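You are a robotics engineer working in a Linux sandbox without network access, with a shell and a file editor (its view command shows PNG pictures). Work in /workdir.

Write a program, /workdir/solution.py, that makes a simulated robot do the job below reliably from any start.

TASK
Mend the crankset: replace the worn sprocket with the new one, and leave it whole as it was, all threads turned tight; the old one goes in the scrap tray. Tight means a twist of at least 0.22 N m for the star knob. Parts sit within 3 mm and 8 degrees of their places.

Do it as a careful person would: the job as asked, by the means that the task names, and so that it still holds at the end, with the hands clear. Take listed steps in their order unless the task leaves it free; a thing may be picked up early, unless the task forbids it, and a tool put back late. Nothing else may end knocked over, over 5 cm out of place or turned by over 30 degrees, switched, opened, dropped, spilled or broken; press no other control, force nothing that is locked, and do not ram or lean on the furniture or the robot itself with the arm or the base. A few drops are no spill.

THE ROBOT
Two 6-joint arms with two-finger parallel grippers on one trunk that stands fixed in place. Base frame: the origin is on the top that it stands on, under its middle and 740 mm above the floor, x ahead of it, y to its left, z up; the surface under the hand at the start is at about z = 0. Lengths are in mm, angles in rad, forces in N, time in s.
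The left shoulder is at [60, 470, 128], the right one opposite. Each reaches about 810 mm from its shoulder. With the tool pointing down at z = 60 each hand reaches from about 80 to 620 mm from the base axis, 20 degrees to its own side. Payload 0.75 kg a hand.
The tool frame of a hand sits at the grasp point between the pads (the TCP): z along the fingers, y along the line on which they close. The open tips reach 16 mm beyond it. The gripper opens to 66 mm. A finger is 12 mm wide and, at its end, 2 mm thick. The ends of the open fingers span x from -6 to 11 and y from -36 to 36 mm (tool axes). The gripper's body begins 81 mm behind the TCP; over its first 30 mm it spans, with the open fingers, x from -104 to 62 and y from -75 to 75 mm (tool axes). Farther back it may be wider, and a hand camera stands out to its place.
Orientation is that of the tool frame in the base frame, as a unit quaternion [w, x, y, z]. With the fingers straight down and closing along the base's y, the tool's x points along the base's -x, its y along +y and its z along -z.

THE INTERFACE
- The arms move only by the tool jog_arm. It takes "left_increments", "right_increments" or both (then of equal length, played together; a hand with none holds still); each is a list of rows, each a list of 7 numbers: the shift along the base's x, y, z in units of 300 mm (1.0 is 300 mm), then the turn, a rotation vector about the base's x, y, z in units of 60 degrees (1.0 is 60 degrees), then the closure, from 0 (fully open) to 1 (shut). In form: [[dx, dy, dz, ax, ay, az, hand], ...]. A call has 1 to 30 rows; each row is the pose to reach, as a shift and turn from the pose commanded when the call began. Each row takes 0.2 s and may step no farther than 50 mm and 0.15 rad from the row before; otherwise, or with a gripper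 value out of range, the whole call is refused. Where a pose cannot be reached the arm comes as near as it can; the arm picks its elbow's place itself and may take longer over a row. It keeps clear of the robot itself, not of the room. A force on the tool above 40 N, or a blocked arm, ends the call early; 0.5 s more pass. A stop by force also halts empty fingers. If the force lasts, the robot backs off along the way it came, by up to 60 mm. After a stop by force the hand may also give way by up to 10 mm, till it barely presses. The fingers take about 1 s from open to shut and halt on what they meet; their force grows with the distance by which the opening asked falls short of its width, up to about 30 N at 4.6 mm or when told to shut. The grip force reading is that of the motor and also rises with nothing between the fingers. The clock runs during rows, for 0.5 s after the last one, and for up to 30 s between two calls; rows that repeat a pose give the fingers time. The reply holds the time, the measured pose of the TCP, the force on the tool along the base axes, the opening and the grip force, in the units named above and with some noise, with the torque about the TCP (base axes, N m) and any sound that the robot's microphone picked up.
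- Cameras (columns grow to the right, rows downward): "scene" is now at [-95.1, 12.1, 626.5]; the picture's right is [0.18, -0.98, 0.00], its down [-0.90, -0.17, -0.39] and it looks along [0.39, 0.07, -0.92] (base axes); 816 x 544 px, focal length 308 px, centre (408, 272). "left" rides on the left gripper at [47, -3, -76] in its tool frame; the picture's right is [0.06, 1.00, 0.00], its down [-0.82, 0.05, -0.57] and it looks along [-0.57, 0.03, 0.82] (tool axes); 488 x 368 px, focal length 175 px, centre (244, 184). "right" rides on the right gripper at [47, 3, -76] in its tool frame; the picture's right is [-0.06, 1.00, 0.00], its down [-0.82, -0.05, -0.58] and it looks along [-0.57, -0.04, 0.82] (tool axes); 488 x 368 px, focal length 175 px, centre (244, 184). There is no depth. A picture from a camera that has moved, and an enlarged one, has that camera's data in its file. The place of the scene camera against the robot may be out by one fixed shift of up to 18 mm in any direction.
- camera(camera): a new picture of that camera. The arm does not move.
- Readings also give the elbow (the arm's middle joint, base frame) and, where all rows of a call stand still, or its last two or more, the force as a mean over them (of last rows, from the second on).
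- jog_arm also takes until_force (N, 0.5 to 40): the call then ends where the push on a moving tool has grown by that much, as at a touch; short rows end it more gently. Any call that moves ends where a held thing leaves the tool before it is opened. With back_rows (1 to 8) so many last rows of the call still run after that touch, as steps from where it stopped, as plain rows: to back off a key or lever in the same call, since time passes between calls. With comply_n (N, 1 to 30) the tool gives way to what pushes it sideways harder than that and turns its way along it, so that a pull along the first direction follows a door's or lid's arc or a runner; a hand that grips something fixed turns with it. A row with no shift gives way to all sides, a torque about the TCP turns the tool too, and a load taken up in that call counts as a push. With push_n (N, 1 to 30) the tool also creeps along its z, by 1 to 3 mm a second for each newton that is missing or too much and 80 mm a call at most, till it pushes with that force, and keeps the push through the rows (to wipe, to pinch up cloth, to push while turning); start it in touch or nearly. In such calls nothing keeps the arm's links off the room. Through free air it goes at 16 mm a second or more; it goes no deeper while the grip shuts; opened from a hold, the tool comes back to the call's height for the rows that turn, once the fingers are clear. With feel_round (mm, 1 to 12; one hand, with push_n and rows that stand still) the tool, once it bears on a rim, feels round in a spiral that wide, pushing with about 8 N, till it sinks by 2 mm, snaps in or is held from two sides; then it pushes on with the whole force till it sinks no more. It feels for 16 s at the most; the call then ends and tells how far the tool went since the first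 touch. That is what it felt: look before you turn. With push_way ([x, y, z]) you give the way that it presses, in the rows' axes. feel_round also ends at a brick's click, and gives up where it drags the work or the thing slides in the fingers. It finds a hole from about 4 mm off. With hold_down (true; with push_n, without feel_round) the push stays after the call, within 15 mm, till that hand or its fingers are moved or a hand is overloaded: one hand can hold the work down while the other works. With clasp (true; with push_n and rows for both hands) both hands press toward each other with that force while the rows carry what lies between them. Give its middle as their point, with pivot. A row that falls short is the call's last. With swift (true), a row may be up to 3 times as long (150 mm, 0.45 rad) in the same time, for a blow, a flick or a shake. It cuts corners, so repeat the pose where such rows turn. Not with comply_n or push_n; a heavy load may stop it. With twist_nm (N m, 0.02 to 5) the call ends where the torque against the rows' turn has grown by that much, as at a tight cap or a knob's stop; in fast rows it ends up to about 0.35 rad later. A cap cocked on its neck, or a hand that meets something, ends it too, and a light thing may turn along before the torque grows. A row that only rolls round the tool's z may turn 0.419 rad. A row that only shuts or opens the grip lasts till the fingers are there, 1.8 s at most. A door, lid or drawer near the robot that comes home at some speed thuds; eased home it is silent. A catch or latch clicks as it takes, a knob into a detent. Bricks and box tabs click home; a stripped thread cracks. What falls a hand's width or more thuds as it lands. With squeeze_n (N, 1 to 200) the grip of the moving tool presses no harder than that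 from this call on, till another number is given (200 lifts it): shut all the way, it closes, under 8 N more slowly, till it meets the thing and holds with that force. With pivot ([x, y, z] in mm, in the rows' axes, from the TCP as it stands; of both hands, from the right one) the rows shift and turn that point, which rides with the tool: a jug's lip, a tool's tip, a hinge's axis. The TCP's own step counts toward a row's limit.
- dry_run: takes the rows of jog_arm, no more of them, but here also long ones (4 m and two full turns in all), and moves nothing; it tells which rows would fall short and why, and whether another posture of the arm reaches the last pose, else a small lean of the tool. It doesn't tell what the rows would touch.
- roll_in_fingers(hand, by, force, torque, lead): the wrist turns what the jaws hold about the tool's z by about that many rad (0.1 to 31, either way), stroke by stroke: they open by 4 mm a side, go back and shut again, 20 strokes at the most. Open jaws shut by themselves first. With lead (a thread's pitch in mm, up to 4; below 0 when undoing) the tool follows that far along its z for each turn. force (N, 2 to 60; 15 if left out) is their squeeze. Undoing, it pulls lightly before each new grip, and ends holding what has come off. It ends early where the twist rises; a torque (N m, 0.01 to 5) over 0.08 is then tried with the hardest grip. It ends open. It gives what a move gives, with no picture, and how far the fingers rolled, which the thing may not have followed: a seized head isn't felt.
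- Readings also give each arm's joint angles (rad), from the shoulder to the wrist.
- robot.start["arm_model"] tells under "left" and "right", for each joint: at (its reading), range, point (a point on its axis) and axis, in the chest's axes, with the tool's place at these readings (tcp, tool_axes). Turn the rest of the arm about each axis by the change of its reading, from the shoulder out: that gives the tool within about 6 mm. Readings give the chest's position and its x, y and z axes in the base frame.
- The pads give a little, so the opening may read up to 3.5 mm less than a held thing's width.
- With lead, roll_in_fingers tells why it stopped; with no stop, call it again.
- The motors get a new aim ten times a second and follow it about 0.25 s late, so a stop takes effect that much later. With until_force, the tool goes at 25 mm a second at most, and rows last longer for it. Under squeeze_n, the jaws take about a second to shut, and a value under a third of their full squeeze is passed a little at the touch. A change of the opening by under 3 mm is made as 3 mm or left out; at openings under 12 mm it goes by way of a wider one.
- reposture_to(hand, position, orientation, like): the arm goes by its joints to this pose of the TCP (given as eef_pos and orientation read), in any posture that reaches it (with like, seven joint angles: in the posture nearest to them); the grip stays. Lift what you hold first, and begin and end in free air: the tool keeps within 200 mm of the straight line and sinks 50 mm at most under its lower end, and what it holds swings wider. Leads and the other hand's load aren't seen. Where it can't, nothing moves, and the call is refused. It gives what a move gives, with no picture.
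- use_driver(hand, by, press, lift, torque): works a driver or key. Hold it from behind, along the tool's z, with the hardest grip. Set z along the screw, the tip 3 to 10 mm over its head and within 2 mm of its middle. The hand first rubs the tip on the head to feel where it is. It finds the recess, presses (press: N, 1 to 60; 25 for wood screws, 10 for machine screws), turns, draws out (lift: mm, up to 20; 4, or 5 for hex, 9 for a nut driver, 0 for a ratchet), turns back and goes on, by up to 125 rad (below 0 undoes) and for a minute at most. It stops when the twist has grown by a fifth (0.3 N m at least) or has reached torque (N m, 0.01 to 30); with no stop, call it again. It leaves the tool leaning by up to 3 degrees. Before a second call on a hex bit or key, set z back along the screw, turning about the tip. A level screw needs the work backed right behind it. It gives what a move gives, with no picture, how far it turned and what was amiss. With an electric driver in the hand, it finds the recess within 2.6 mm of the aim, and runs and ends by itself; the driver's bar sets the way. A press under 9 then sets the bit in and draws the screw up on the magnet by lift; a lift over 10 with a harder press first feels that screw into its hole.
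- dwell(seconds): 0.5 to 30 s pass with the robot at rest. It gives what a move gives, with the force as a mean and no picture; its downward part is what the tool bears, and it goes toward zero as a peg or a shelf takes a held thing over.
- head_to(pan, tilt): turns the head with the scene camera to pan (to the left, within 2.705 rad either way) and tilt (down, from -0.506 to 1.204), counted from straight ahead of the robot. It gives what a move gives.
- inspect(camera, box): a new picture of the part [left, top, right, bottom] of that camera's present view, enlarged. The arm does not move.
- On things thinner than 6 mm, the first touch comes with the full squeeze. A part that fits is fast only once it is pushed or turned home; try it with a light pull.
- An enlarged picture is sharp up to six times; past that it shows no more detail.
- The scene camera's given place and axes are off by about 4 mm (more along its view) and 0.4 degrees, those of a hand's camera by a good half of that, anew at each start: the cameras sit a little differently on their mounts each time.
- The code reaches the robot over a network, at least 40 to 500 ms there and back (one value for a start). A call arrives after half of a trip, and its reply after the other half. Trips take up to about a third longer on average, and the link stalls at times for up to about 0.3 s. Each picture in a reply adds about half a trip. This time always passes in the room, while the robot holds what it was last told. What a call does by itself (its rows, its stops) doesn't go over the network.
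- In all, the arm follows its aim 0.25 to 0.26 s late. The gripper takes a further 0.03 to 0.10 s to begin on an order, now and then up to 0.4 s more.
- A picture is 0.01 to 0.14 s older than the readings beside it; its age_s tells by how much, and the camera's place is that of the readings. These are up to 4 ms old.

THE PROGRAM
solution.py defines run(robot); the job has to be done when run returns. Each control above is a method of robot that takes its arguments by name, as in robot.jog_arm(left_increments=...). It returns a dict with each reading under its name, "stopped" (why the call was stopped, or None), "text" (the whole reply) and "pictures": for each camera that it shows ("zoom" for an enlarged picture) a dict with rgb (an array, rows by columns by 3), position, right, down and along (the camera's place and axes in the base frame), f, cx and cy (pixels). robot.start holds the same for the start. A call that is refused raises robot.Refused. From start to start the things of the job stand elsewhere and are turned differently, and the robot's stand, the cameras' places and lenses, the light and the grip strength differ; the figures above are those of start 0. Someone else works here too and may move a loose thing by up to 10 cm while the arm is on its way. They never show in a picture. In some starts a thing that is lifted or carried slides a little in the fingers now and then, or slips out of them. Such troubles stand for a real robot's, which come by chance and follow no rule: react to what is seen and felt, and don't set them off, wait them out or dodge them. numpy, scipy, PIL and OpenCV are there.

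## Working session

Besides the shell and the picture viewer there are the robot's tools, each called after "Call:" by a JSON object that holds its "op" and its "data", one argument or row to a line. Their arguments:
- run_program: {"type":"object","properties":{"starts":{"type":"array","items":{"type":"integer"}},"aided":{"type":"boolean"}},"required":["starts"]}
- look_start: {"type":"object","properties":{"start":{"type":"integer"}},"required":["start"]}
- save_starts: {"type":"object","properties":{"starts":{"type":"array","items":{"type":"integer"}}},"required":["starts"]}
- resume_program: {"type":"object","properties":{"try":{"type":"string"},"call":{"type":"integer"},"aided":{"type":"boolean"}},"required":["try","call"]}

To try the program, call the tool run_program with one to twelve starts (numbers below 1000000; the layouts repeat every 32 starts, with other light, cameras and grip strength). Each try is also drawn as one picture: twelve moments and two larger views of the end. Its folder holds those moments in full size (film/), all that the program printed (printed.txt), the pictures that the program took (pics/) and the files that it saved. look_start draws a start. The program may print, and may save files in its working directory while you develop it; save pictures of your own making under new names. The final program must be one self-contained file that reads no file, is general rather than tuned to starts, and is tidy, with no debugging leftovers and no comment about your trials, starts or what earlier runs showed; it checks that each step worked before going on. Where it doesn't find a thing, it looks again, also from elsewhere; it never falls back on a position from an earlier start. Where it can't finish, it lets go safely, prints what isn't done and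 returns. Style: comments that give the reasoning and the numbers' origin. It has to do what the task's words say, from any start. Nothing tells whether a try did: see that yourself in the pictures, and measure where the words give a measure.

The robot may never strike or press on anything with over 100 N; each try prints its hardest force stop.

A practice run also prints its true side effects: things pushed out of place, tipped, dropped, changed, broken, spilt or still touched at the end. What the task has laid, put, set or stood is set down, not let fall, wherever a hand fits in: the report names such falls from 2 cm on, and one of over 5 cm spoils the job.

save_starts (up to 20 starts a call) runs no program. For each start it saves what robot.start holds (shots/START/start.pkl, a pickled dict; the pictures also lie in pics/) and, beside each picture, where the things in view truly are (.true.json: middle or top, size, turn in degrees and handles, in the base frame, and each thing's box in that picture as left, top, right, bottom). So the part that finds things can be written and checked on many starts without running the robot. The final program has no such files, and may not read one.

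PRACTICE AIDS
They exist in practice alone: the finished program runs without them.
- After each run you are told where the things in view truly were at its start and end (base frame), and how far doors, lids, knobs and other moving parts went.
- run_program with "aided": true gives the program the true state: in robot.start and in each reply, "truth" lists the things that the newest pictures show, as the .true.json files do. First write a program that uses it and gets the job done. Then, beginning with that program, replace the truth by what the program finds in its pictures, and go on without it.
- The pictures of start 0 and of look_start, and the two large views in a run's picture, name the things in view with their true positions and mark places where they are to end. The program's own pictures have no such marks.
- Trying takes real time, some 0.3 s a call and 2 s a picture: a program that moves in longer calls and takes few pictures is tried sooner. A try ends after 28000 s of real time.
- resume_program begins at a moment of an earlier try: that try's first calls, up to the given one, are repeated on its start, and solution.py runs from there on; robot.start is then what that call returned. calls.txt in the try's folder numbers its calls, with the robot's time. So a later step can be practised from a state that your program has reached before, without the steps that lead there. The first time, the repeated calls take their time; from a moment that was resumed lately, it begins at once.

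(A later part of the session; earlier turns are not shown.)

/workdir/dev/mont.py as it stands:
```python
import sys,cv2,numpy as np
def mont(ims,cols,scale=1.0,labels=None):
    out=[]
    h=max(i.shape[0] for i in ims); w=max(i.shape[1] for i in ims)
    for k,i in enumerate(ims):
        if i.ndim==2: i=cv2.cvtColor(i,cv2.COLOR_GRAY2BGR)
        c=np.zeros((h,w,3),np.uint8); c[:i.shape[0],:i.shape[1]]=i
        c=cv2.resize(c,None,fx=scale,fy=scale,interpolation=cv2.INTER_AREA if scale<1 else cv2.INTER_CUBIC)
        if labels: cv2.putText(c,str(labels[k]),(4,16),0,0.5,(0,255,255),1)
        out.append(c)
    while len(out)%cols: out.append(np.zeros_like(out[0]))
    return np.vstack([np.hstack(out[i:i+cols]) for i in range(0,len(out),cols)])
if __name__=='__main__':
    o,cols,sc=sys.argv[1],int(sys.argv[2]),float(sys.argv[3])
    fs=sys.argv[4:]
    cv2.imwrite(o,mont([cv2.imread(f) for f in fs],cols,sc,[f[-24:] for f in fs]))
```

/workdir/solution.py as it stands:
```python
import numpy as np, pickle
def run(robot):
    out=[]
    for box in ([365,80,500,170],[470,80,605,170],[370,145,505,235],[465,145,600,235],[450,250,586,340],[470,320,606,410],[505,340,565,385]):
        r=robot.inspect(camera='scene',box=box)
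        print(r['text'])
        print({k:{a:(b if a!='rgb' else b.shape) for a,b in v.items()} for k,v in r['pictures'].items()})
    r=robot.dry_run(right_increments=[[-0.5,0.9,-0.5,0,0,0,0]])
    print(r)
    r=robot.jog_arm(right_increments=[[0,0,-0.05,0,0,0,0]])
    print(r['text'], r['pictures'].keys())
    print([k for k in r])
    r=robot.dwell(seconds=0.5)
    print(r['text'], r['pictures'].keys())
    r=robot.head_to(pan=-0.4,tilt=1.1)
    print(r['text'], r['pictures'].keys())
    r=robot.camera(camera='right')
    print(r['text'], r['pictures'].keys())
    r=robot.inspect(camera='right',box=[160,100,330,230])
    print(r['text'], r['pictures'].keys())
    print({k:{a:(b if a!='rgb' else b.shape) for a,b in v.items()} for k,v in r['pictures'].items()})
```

```bash
cd /workdir; ls -R runs/004_start0 | head -60; cat runs/004_start0/calls.txt; head -c 5000 runs/004_start0/printed.txt; python3 dev/mont.py dev/m.png 2 1 $(ls runs/004_start0/pics/*zoom*.png | head -4);  python3 dev/mont.py dev/a.png 2 1 $(ls runs/004_start0/pics/*zoom*.png | tail -4)
```

```text
runs/004_start0:
calls.txt
film
film.png
pics
printed.txt
solution.py

runs/004_start0/film:
00_0s.png
01_0s.png
02_0s.png
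03_7s.png
04_7s.png
05_7s.png
06_7s.png
07_7s.png
08_7s.png
09_7s.png
10_7s.png
11_7s.png

runs/004_start0/pics:
000_left.json
000_left.png
000_right.json
000_right.png
000_scene.json
000_scene.png
001_zoom.json
001_zoom.png
002_zoom.json
002_zoom.png
003_zoom.json
003_zoom.png
004_zoom.json
004_zoom.png
005_zoom.json
005_zoom.png
006_zoom.json
006_zoom.png
007_zoom.json
007_zoom.png
013_right.json
013_right.png
014_zoom.json
014_zoom.png
1 0.1 s inspect
2 0.5 s inspect
3 0.9 s inspect
4 1.3 s inspect
5 1.6 s inspect
6 2.0 s inspect
7 2.4 s inspect
8 2.8 s dry_run
9 3.7 s jog_arm
10 5.0 s dwell
11 6.6 s head_to
12 6.9 s camera
13 7.2 s inspect
6.04 times; it has an f, cx and cy of its own
{'zoom': {'position': array([-95.1,  12.2, 626.5]), 'right': array([ 0.1842, -0.9829,  0.    ]), 'down': array([-0.9036, -0.1693, -0.3936]), 'along': array([ 0.3868,  0.0725, -0.9193]), 'f': 1863.8, 'cx': 259.9, 'cy': 1160.5, 'age_s': 0.093, 'rgb': (544, 816, 3)}}
6.04 times; it has an f, cx and cy of its own
{'zoom': {'position': array([-95.1,  12.2, 626.5]), 'right': array([ 0.1842, -0.9829,  0.    ]), 'down': array([-0.9036, -0.1694, -0.3936]), 'along': array([ 0.3868,  0.0725, -0.9193]), 'f': 1863.8, 'cx': -374.8, 'cy': 1160.5, 'age_s': 0.094, 'rgb': (544, 816, 3)}}
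6.04 times; it has an f, cx and cy of its own
{'zoom': {'position': array([-95.1,  12.2, 626.5]), 'right': array([ 0.1842, -0.9829,  0.    ]), 'down': array([-0.9036, -0.1694, -0.3936]), 'along': array([ 0.3868,  0.0725, -0.9193]), 'f': 1863.8, 'cx': 229.7, 'cy': 767.6, 'age_s': 0.089, 'rgb': (544, 816, 3)}}
6.04 times; it has an f, cx and cy of its own
{'zoom': {'position': array([-95.1,  12.2, 626.5]), 'right': array([ 0.1842, -0.9829,  0.    ]), 'down': array([-0.9036, -0.1694, -0.3936]), 'along': array([ 0.3868,  0.0725, -0.9193]), 'f': 1863.8, 'cx': -344.5, 'cy': 767.6, 'age_s': 0.093, 'rgb': (544, 816, 3)}}
6.00 times; it has an f, cx and cy of its own
{'zoom': {'position': array([-95.1,  12.2, 626.5]), 'right': array([ 0.1842, -0.9829,  0.    ]), 'down': array([-0.9036, -0.1694, -0.3936]), 'along': array([ 0.3868,  0.0725, -0.9193]), 'f': 1850.1, 'cx': -252.0, 'cy': 134.0, 'age_s': 0.097, 'rgb': (544, 816, 3)}}
6.00 times; it has an f, cx and cy of its own
{'zoom': {'position': array([-95.1,  12.2, 626.5]), 'right': array([ 0.1842, -0.9829,  0.    ]), 'down': array([-0.9036, -0.1694, -0.3936]), 'along': array([ 0.3868,  0.0725, -0.9193]), 'f': 1850.1, 'cx': -372.0, 'cy': -286.0, 'age_s': 0.111, 'rgb': (544, 816, 3)}}
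12.09 times; it has an f, cx and cy of its own
{'zoom': {'position': array([-95.1,  12.2, 626.5]), 'right': array([ 0.1842, -0.9829,  0.    ]), 'down': array([-0.9036, -0.1694, -0.3936]), 'along': array([ 0.3868,  0.0725, -0.9193]), 'f': 3727.6, 'cx': -1127.3, 'cy': -822.0, 'age_s': 0.116, 'rgb': (544, 816, 3)}}
{'stopped': None, 'text': 'every row is in reach', 'every row is in reach': '', 'truth': [{'name': 'new sprocket', 'centre': [19.0, -202.0, 11.0], 'size': [102.0, 102.0, 21.0], 'yaw': -49.0, 'tilt': 0, 'foot_top_z': [0.0, 21.0]}, {'name': 'shaft spacer', 'centre': [150.0, -140.0, 80.0], 'size': [26.0, 26.0, 18.0], 'yaw': -90.0, 'tilt': 0, 'foot_top_z': [71.0, 89.0]}, {'name': 'crank arm', 'centre': [102.0, -140.0, 122.0], 'size': [124.0, 28.0, 66.0], 'yaw': -180.0, 'tilt': 0, 'foot_top_z': [89.0, 155.0]}, {'name': 'star knob', 'centre': [150.0, -140.0, 119.0], 'size': [42.0, 42.0, 28.0], 'yaw': -90.0, 'tilt': 0, 'foot_top_z': [105.0, 133.0]}, {'name': 'worn sprocket', 'centre': [150.0, -140.0, 61.0], 'size': [102.0, 102.0, 21.0], 'yaw': -90.0, 'tilt': 0, 'foot_top_z': [50.0, 71.0]}, {'name': 'scrap tray', 'top': [130.0, 260.0, 4.0], 'size': [150.0, 140.0], 'yaw': -90.0}, {'name': 'sealed grease tub', 'centre': [520.0, -420.0, 30.0], 'size': [86.0, 86.0, 60.0], 'yaw': -103.0, 'tilt': 0, 'foot_top_z': [0.0, 60.0]}, {'name': 'scrap tray', 'centre': [130.0, 260.0, 16.0], 'size': [160.0, 150.0, 32.0], 'yaw': -90.0, 'tilt': 0, 'foot_top_z': [0.0, 32.0]}], 'pictures': {}}
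time_s: 3.7
left_eef_pos: [300.5, 470.1, 325.5]
left_orientation: [-0.004, 0.0, 1.0, -0.001]
left_wrist_force: [0.9, 0.4, -0.3]
left_wrist_torque: [-0.04, -0.17, -0.02]
left_finger_gap: 66.0
left_finger_force: 0.0
left_joint angles: [-0.002, -0.337, 0.0, 1.587, 0.002, 1.899, -0.003]
left_elbow: [17.1, 470.0, 431.0]
right_eef_pos: [302.8, -409.4, 308.3]
right_orientation: [-0.01, 0.001, 1.0, -0.002]
right_wrist_force: [5.8, 2.0, 5.6]
right_wrist_torque: [-0.02, 0.16, 0.01]
right_finger_gap: 66.0
right_finger_force: 0.1
right_joint angles: [0.244, -0.314, 0.0, 1.628, 0.0, 1.848, 0.244]
right_elbow: [24.9, -479.0, 432.2]
right joints allow a turn about the tool's z of: [2.793, -3.142]
chest position: [-0.1, 0.1, 128.1]
chest axes: [[1.0, 0.0, 0.0], [0.0, 1.0, 0.0], [0.0, 0.0, 1.0]]
head pan, tilt: [0.185, 1.166] dict_keys([])
['stopped', 'text', 'time_s', 'left_eef_pos', 'left_orientation', 'left_wrist_force', 'left_wrist_torque', 'left_finger_gap', 'left_finger_force', 'left_joint angles', 'left_elbow', 'right_eef_pos', 'right_orientation', 'right_wrist_force', 'right_wrist_torque', 'right_finger_gap', 'right_finger_force', 'right_joint angles', 'right_elbow', "right joints allow a turn about the tool's z of", 'chest position', 'chest axes', 'head pan, tilt', 'truth', 'pictures']
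time_s: 5.0
left_eef_pos: [300.5, 470.1, 325.5]
left_orientation: [-0.004, 0.0, 1.0, -0.001]
left_wrist_force: [-0.2, 1.4, -1.4]
left_mean force: [-0.03, 0.42, -0.69]
left_wrist_torque: [-0.08, -0.15, -0.03]
left_finger_gap: 66.0
left_finger_force: 0.1
left_joint angles: [-0.002, -0.337, 0.0, 1.587, 0.002, 1.899, -0.003]
left_elbow: [
```

View /workdir/dev/m.png

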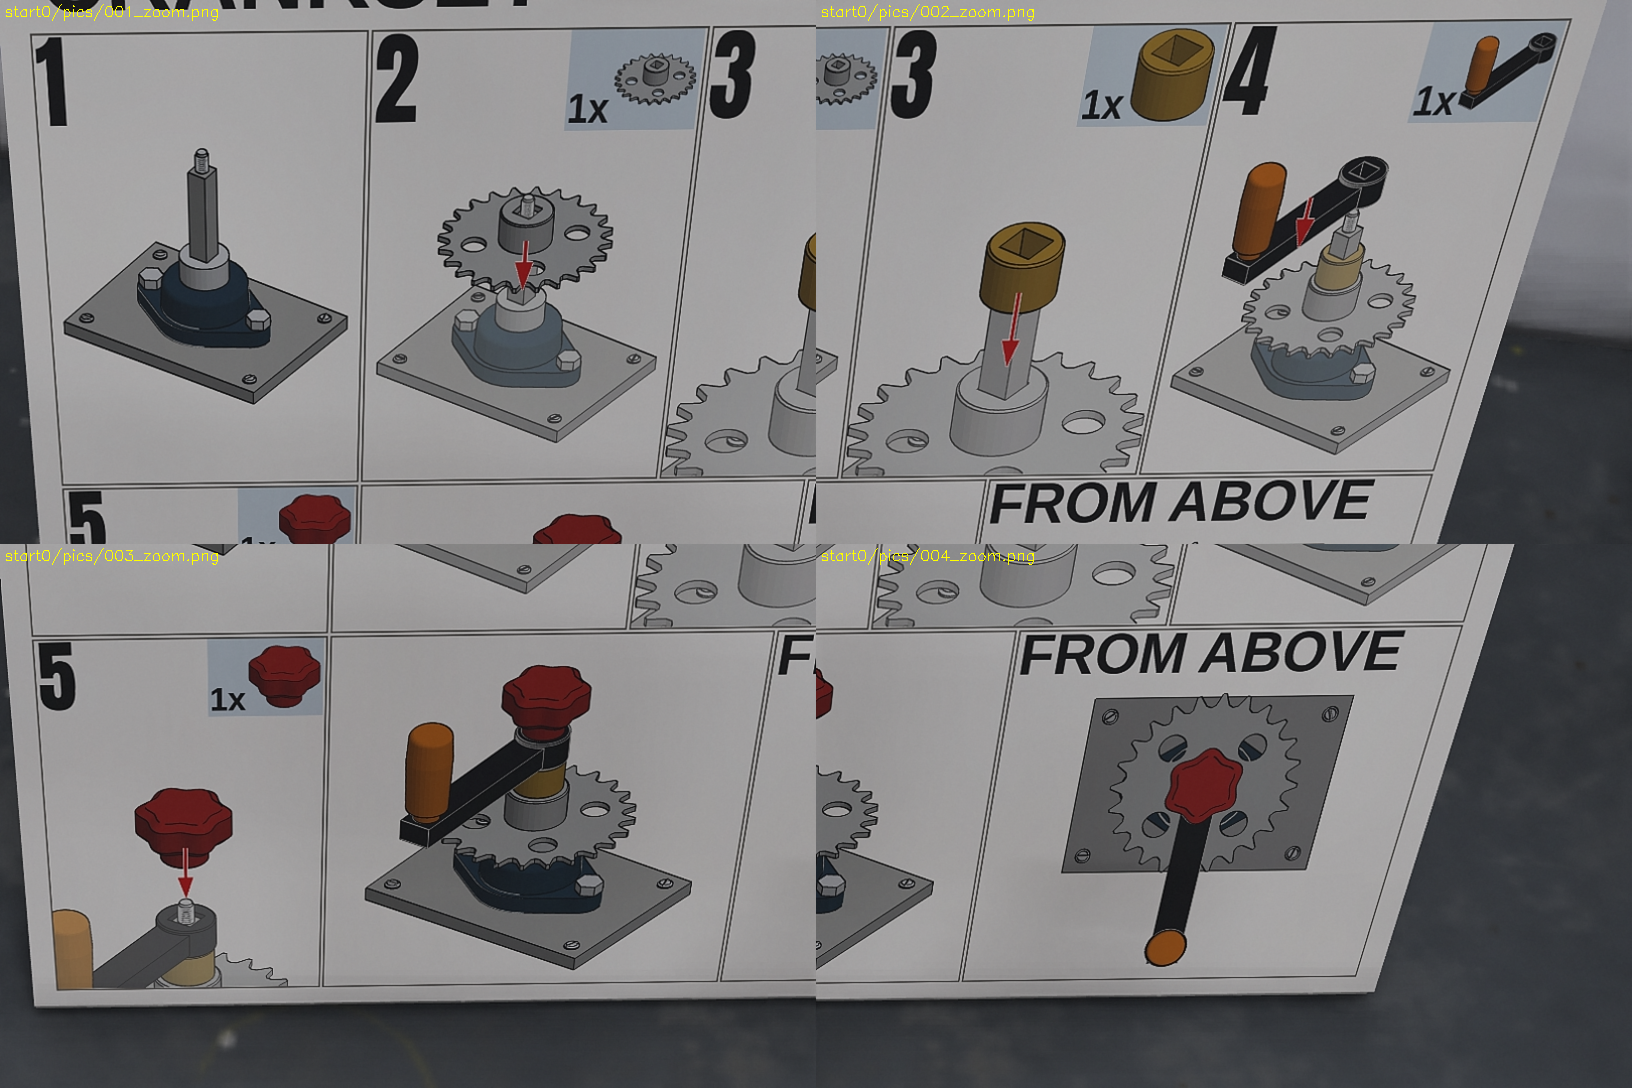

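View /workdir/dev/a.png

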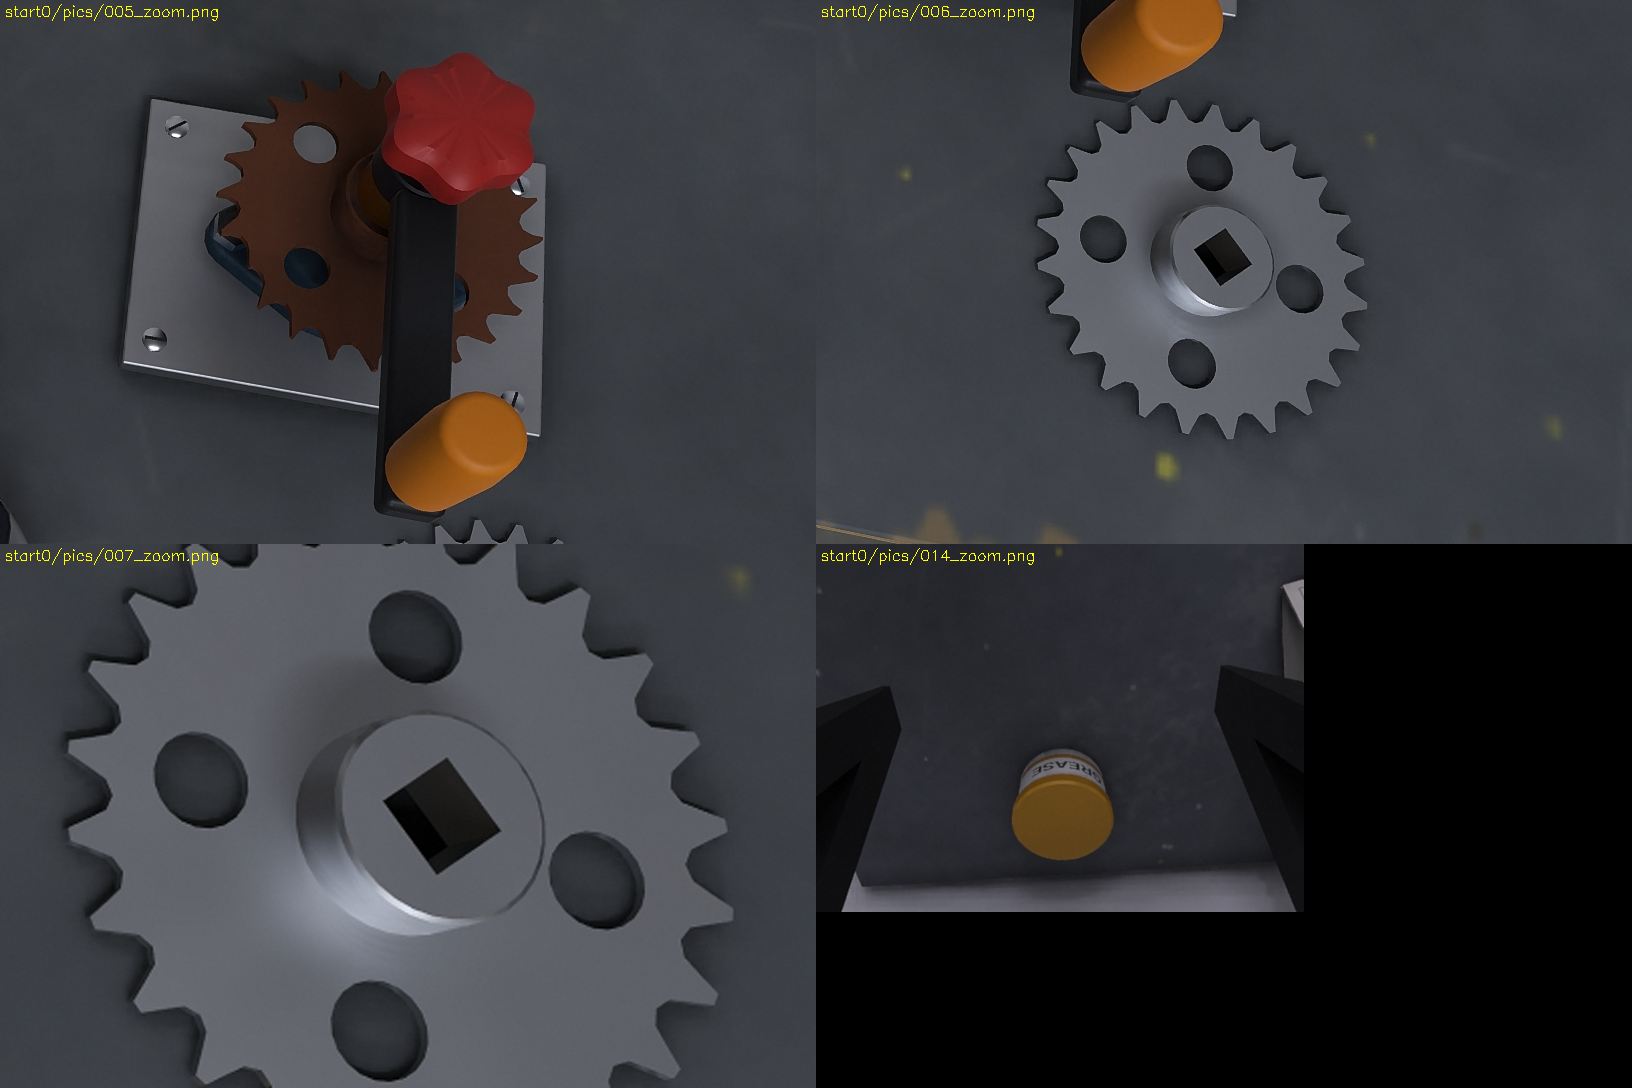

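View /workdir/runs/004_start0/film.png

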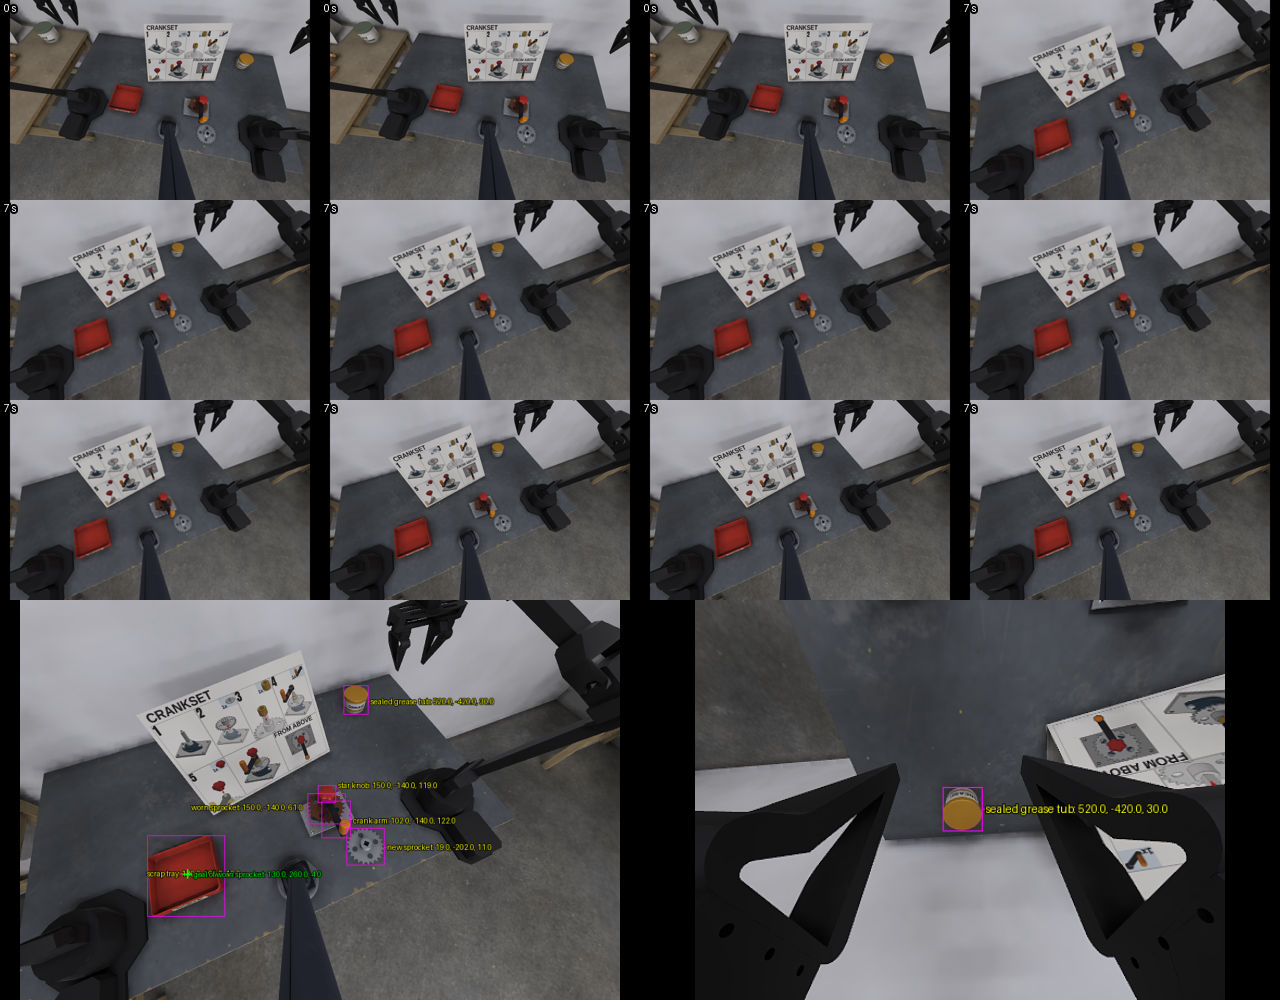

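```bash
cd /workdir; cat > dev/lib0.py <<'E'
import numpy as np, pickle, cv2
from scipy.spatial.transform import Rotation as Rot
LOG=[]
class Logged:
    def __init__(s,r): s.r=r; s.start=r.start; s.Refused=r.Refused; s.tag=None
    def __getattr__(s,n):
        f=getattr(s.r,n)
        def g(**k):
            r=f(**k)
            q={a:b for a,b in r.items() if a!='pictures'}
            q['pictures']={c:{a:(b if a!='rgb' else cv2.imencode('.png',b)[1]) for a,b in p.items()} for c,p in r.get('pictures',{}).items()}
            LOG.append((n,k,q,s.tag)); return r
        return g
def save(): pickle.dump(LOG,open('log.pkl','wb'))
def qR(q): return Rot.from_quat([q[1],q[2],q[3],q[0]]).as_matrix()
def rv(v): return Rot.from_rotvec(v).as_matrix()
def lg(R): return Rot.from_matrix(R).as_rotvec()
def down(yaw): return rv([0,0,yaw])@np.diag([-1.,1,-1])
class Arm:
    def __init__(s,robot,side):
        s.r=robot; s.side=side; s.upd(robot.start); s.cp=s.p.copy(); s.cR=s.R.copy(); s.g=0
    def upd(s,r):
        s.last=r; s.p=np.array(r[s.side+'_eef_pos']); s.R=qR(r[s.side+'_orientation']); s.q=np.array(r[s.side+'_joint angles'])
        s.F=np.array(r[s.side+'_wrist_force']); s.gap=r[s.side+'_finger_gap']; return r
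    def rows(s,poses,**k):
        rows=[list(map(float,[*((p-s.cp)/300),*(lg(R@s.cR.T)/(np.pi/3)),s.g])) for p,R in poses]
        s.cp,s.cR=poses[-1][0].copy(),poses[-1][1].copy()
        s.r.tag=(s.cp.copy(),s.cR.copy())
        r=s.upd(s.r.jog_arm(**{s.side+'_increments':rows},**k))
        if r['stopped']: print('STOP',r['stopped'])
        return r
    def move(s,p,R=None,step=30,astep=0.13,hold=0,w=None,**k):
        p=np.array(p,float); R=s.cR if R is None else R
        w=lg(R@s.cR.T) if w is None else np.array(w)
        n=int(max(1,np.ceil(np.linalg.norm(p-s.cp)/step),np.ceil(np.linalg.norm(w)/astep)))
        P=[(s.cp+(p-s.cp)*i/n,rv(w*i/n)@s.cR) for i in range(1,n+1)]; P+=[P[-1]]*hold
        for i in range(0,len(P),20): r=s.rows(P[i:i+20],**k)
        return r
    def dwell(s,t=0.5): return s.upd(s.r.dwell(seconds=t))
    def show(s,t=''):
        print(t,'cmd',s.cp.round(1),'err',(s.p-s.cp).round(1),np.degrees(lg(s.R@s.cR.T)).round(1),'q',s.q,'F',s.last.get(s.side+'_mean force',s.F),s.last[s.side+'_wrist_torque'],'gap',s.gap,s.last[s.side+'_finger_force'])
E
cat > dev/e1.py <<'E'
def run(robot):
    robot=Logged(robot)
    try:
        a=Arm(robot,'right')
        a.move([200,-250,300]); a.show()
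        a.move([150,-140,260],w=[0,0,np.pi]); a.show()
        a.move([150,-140,220],down(np.pi)); a.show()
        a.dwell(); a.show(); a.dwell(1); a.show(); a.dwell(3); a.show()
        robot.camera(camera='right'); robot.camera(camera='scene')
        robot.inspect(camera='scene',box=[420,120,780,360])
        for ax in range(3):
            for d in [1]*6+[-1]*12+[1]*6:
                v=np.zeros(3); v[ax]=d
                a.move(a.cp+v,hold=3); a.show()
        for p,y in [([150,-140,180],np.pi),([170,-140,180],np.pi),([150,-170,200],np.pi),([150,-140,200],np.pi/2),([150,-140,200],0),([150,-140,260],0)]:
            a.move(p,down(y),hold=3); a.show(); robot.camera(camera='right'); robot.inspect(camera='right',box=[122,0,366,184])
    finally: save()
E
cat dev/lib0.py dev/e1.py > solution.py
```

```text
(no output)
```

Call:
{"op": "run_program", "data": {
  "starts": [0],
  "aided": true
}}

```text
start 0: the program ran to its end; ended at 149 s after 100 calls; force stops 0; side effects: none; picture: runs/005_start0/film.png
truly, at the start (base frame, mm): new sprocket middle [19.0, -202.0, 11.0], turned -49.0 degrees; shaft spacer middle [150.0, -140.0, 80.0], turned -90.0 degrees; crank arm middle [102.0, -140.0, 122.0], turned -180.0 degrees; star knob middle [150.0, -140.0, 119.0], turned -90.0 degrees; worn sprocket middle [150.0, -140.0, 61.0], turned -90.0 degrees; scrap tray top [130.0, 260.0, 4.0], turned -90.0 degrees; sealed grease tub middle [520.0, -420.0, 30.0], turned -103.0 degrees; scrap tray middle [130.0, 260.0, 16.0], turned -90.0 degrees
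truly, at the end (base frame, mm): new sprocket middle [19.0, -202.0, 11.0], turned -49.0 degrees; shaft spacer middle [150.0, -140.0, 80.0], turned -90.0 degrees; crank arm middle [102.0, -140.0, 122.0], turned -180.0 degrees; star knob middle [150.0, -140.0, 119.0], turned -90.0 degrees; worn sprocket middle [150.0, -140.0, 61.0], turned -90.0 degrees; scrap tray top [130.0, 260.0, 4.0], turned -90.0 degrees; leaflet middle [407.0, -20.0, 133.0], turned -79.0 degrees; scrap tray middle [130.0, 260.0, 16.0], turned -90.0 degrees
[ 1.3   -0.049  0.     1.663  0.009  1.539 -1.841] F [0.94, 3.23, 4.16] [-0.15, 0.0, 0.02] gap 66.0 0.0
 cmd [ 150. -140.  215.] err [0.1 0.2 1.7] [-0.5  0.7 -0.1] q [ 1.3   -0.049  0.     1.667  0.009  1.536 -1.841] F [1.16, 3.37, 4.36] [-0.19, 0.01, 0.0] gap 66.0 0.0
 cmd [ 150. -140.  214.] err [0.  0.1 1.1] [-0.6  0.7 -0.1] q [ 1.3   -0.049  0.     1.672  0.009  1.531 -1.841] F [1.06, 3.08, 4.25] [-0.17, 0.02, 0.01] gap 66.0 0.0
 cmd [ 150. -140.  215.] err [0.  0.1 0.1] [-0.6  0.7 -0.1] q [ 1.3   -0.049  0.     1.672  0.009  1.531 -1.841] F [0.41, 1.75, 2.14] [-0.04, -0.05, -0.01] gap 66.0 0.0
 cmd [ 150. -140.  216.] err [ 0.   0.1 -0.9] [-0.6  0.7 -0.1] q [ 1.3   -0.049  0.     1.672  0.009  1.531 -1.841] F [0.16, -0.03, 0.24] [0.14, -0.11, -0.03] gap 66.0 0.1
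 cmd [ 150. -140.  217.] err [-0.1 -0.6 -2. ] [-0.7  0.7 -0.1] q [ 1.3   -0.049  0.     1.672  0.009  1.534 -1.841] F [-0.03, -1.21, -1.4] [0.16, -0.11, 0.02] gap 66.0 0.0
 cmd [ 150. -140.  218.] err [-0.4 -1.1 -2.8] [-0.9  0.8 -0.1] q [ 1.3   -0.049  0.     1.672  0.009  1.536 -1.841] F [-0.74, -3.79, -2.96] [0.14, -0.1, -0.01] gap 66.0 0.1
 cmd [ 150. -140.  219.] err [-0.6 -1.7 -3.8] [-1.1  0.8 -0.1] q [ 1.3   -0.049  0.     1.672  0.009  1.539 -1.841] F [-1.39, -4.77, -3.94] [0.18, -0.09, -0.02] gap 66.0 0.1
 cmd [ 150. -140.  220.] err [-0.6 -1.8 -4.2] [-1.1  0.8 -0.1] q [ 1.3   -0.049  0.     1.669  0.009  1.543 -1.841] F [-1.37, -5.65, -4.81] [0.16, -0.08, 0.01] gap 66.0 0.0
 cmd [ 150. -140.  180.] err [-0.2 -0.1  3.5] [-0.2  0.6 -0.1] q [ 1.3   -0.044  0.     1.77   0.009  1.419 -1.841] F [0.23, 1.65, 3.71] [-0.19, -0.02, 0.0] gap 66.0 0.0
 cmd [ 170. -140.  180.] err [-2.7 -3.2 -1.6] [-1.   0.9 -0.1] q [ 1.248 -0.024  0.     1.766  0.009  1.419 -1.894] F [-2.58, -7.09, -3.15] [-0.09, 0.03, -0.03] gap 66.0 0.0
 cmd [ 150. -170.  200.] err [ 1.1  2.4 -4.8] [-1.3  1.   0. ] q [ 1.272 -0.119  0.     1.819  0.009  1.47  -1.871] F [3.13, 7.3, 1.56] [0.16, -0.07, 0.02] gap 66.0 0.0
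 cmd [ 150. -140.  200.] err [-0.7 -4.2 -2. ] [-0.2  0.8  0.3] q [ 1.297 -0.061  0.     1.742  0.012  1.468 -0.281] F [-1.74, -7.54, -3.38] [-0.15, 0.02, 0.04] gap 66.0 0.1
 cmd [ 150. -140.  200.] err [-0.8 -3.4 -2.5] [-0.7 -0.3  0.2] q [ 1.309 -0.056  0.     1.738 -0.009  1.47   1.306] F [-0.68, -4.68, -2.07] [-0.2, 0.03, 0.03] gap 66.0 0.1
 cmd [ 150. -140.  260.] err [-0.5 -1.7 -2.6] [-0.5 -0.3  0.1] q [ 1.309 -0.056  0.     1.538 -0.009  1.665  1.307] F [-1.4, -6.39, -4.92] [0.21, -0.05, 0.03] gap 66.0 0.1
```

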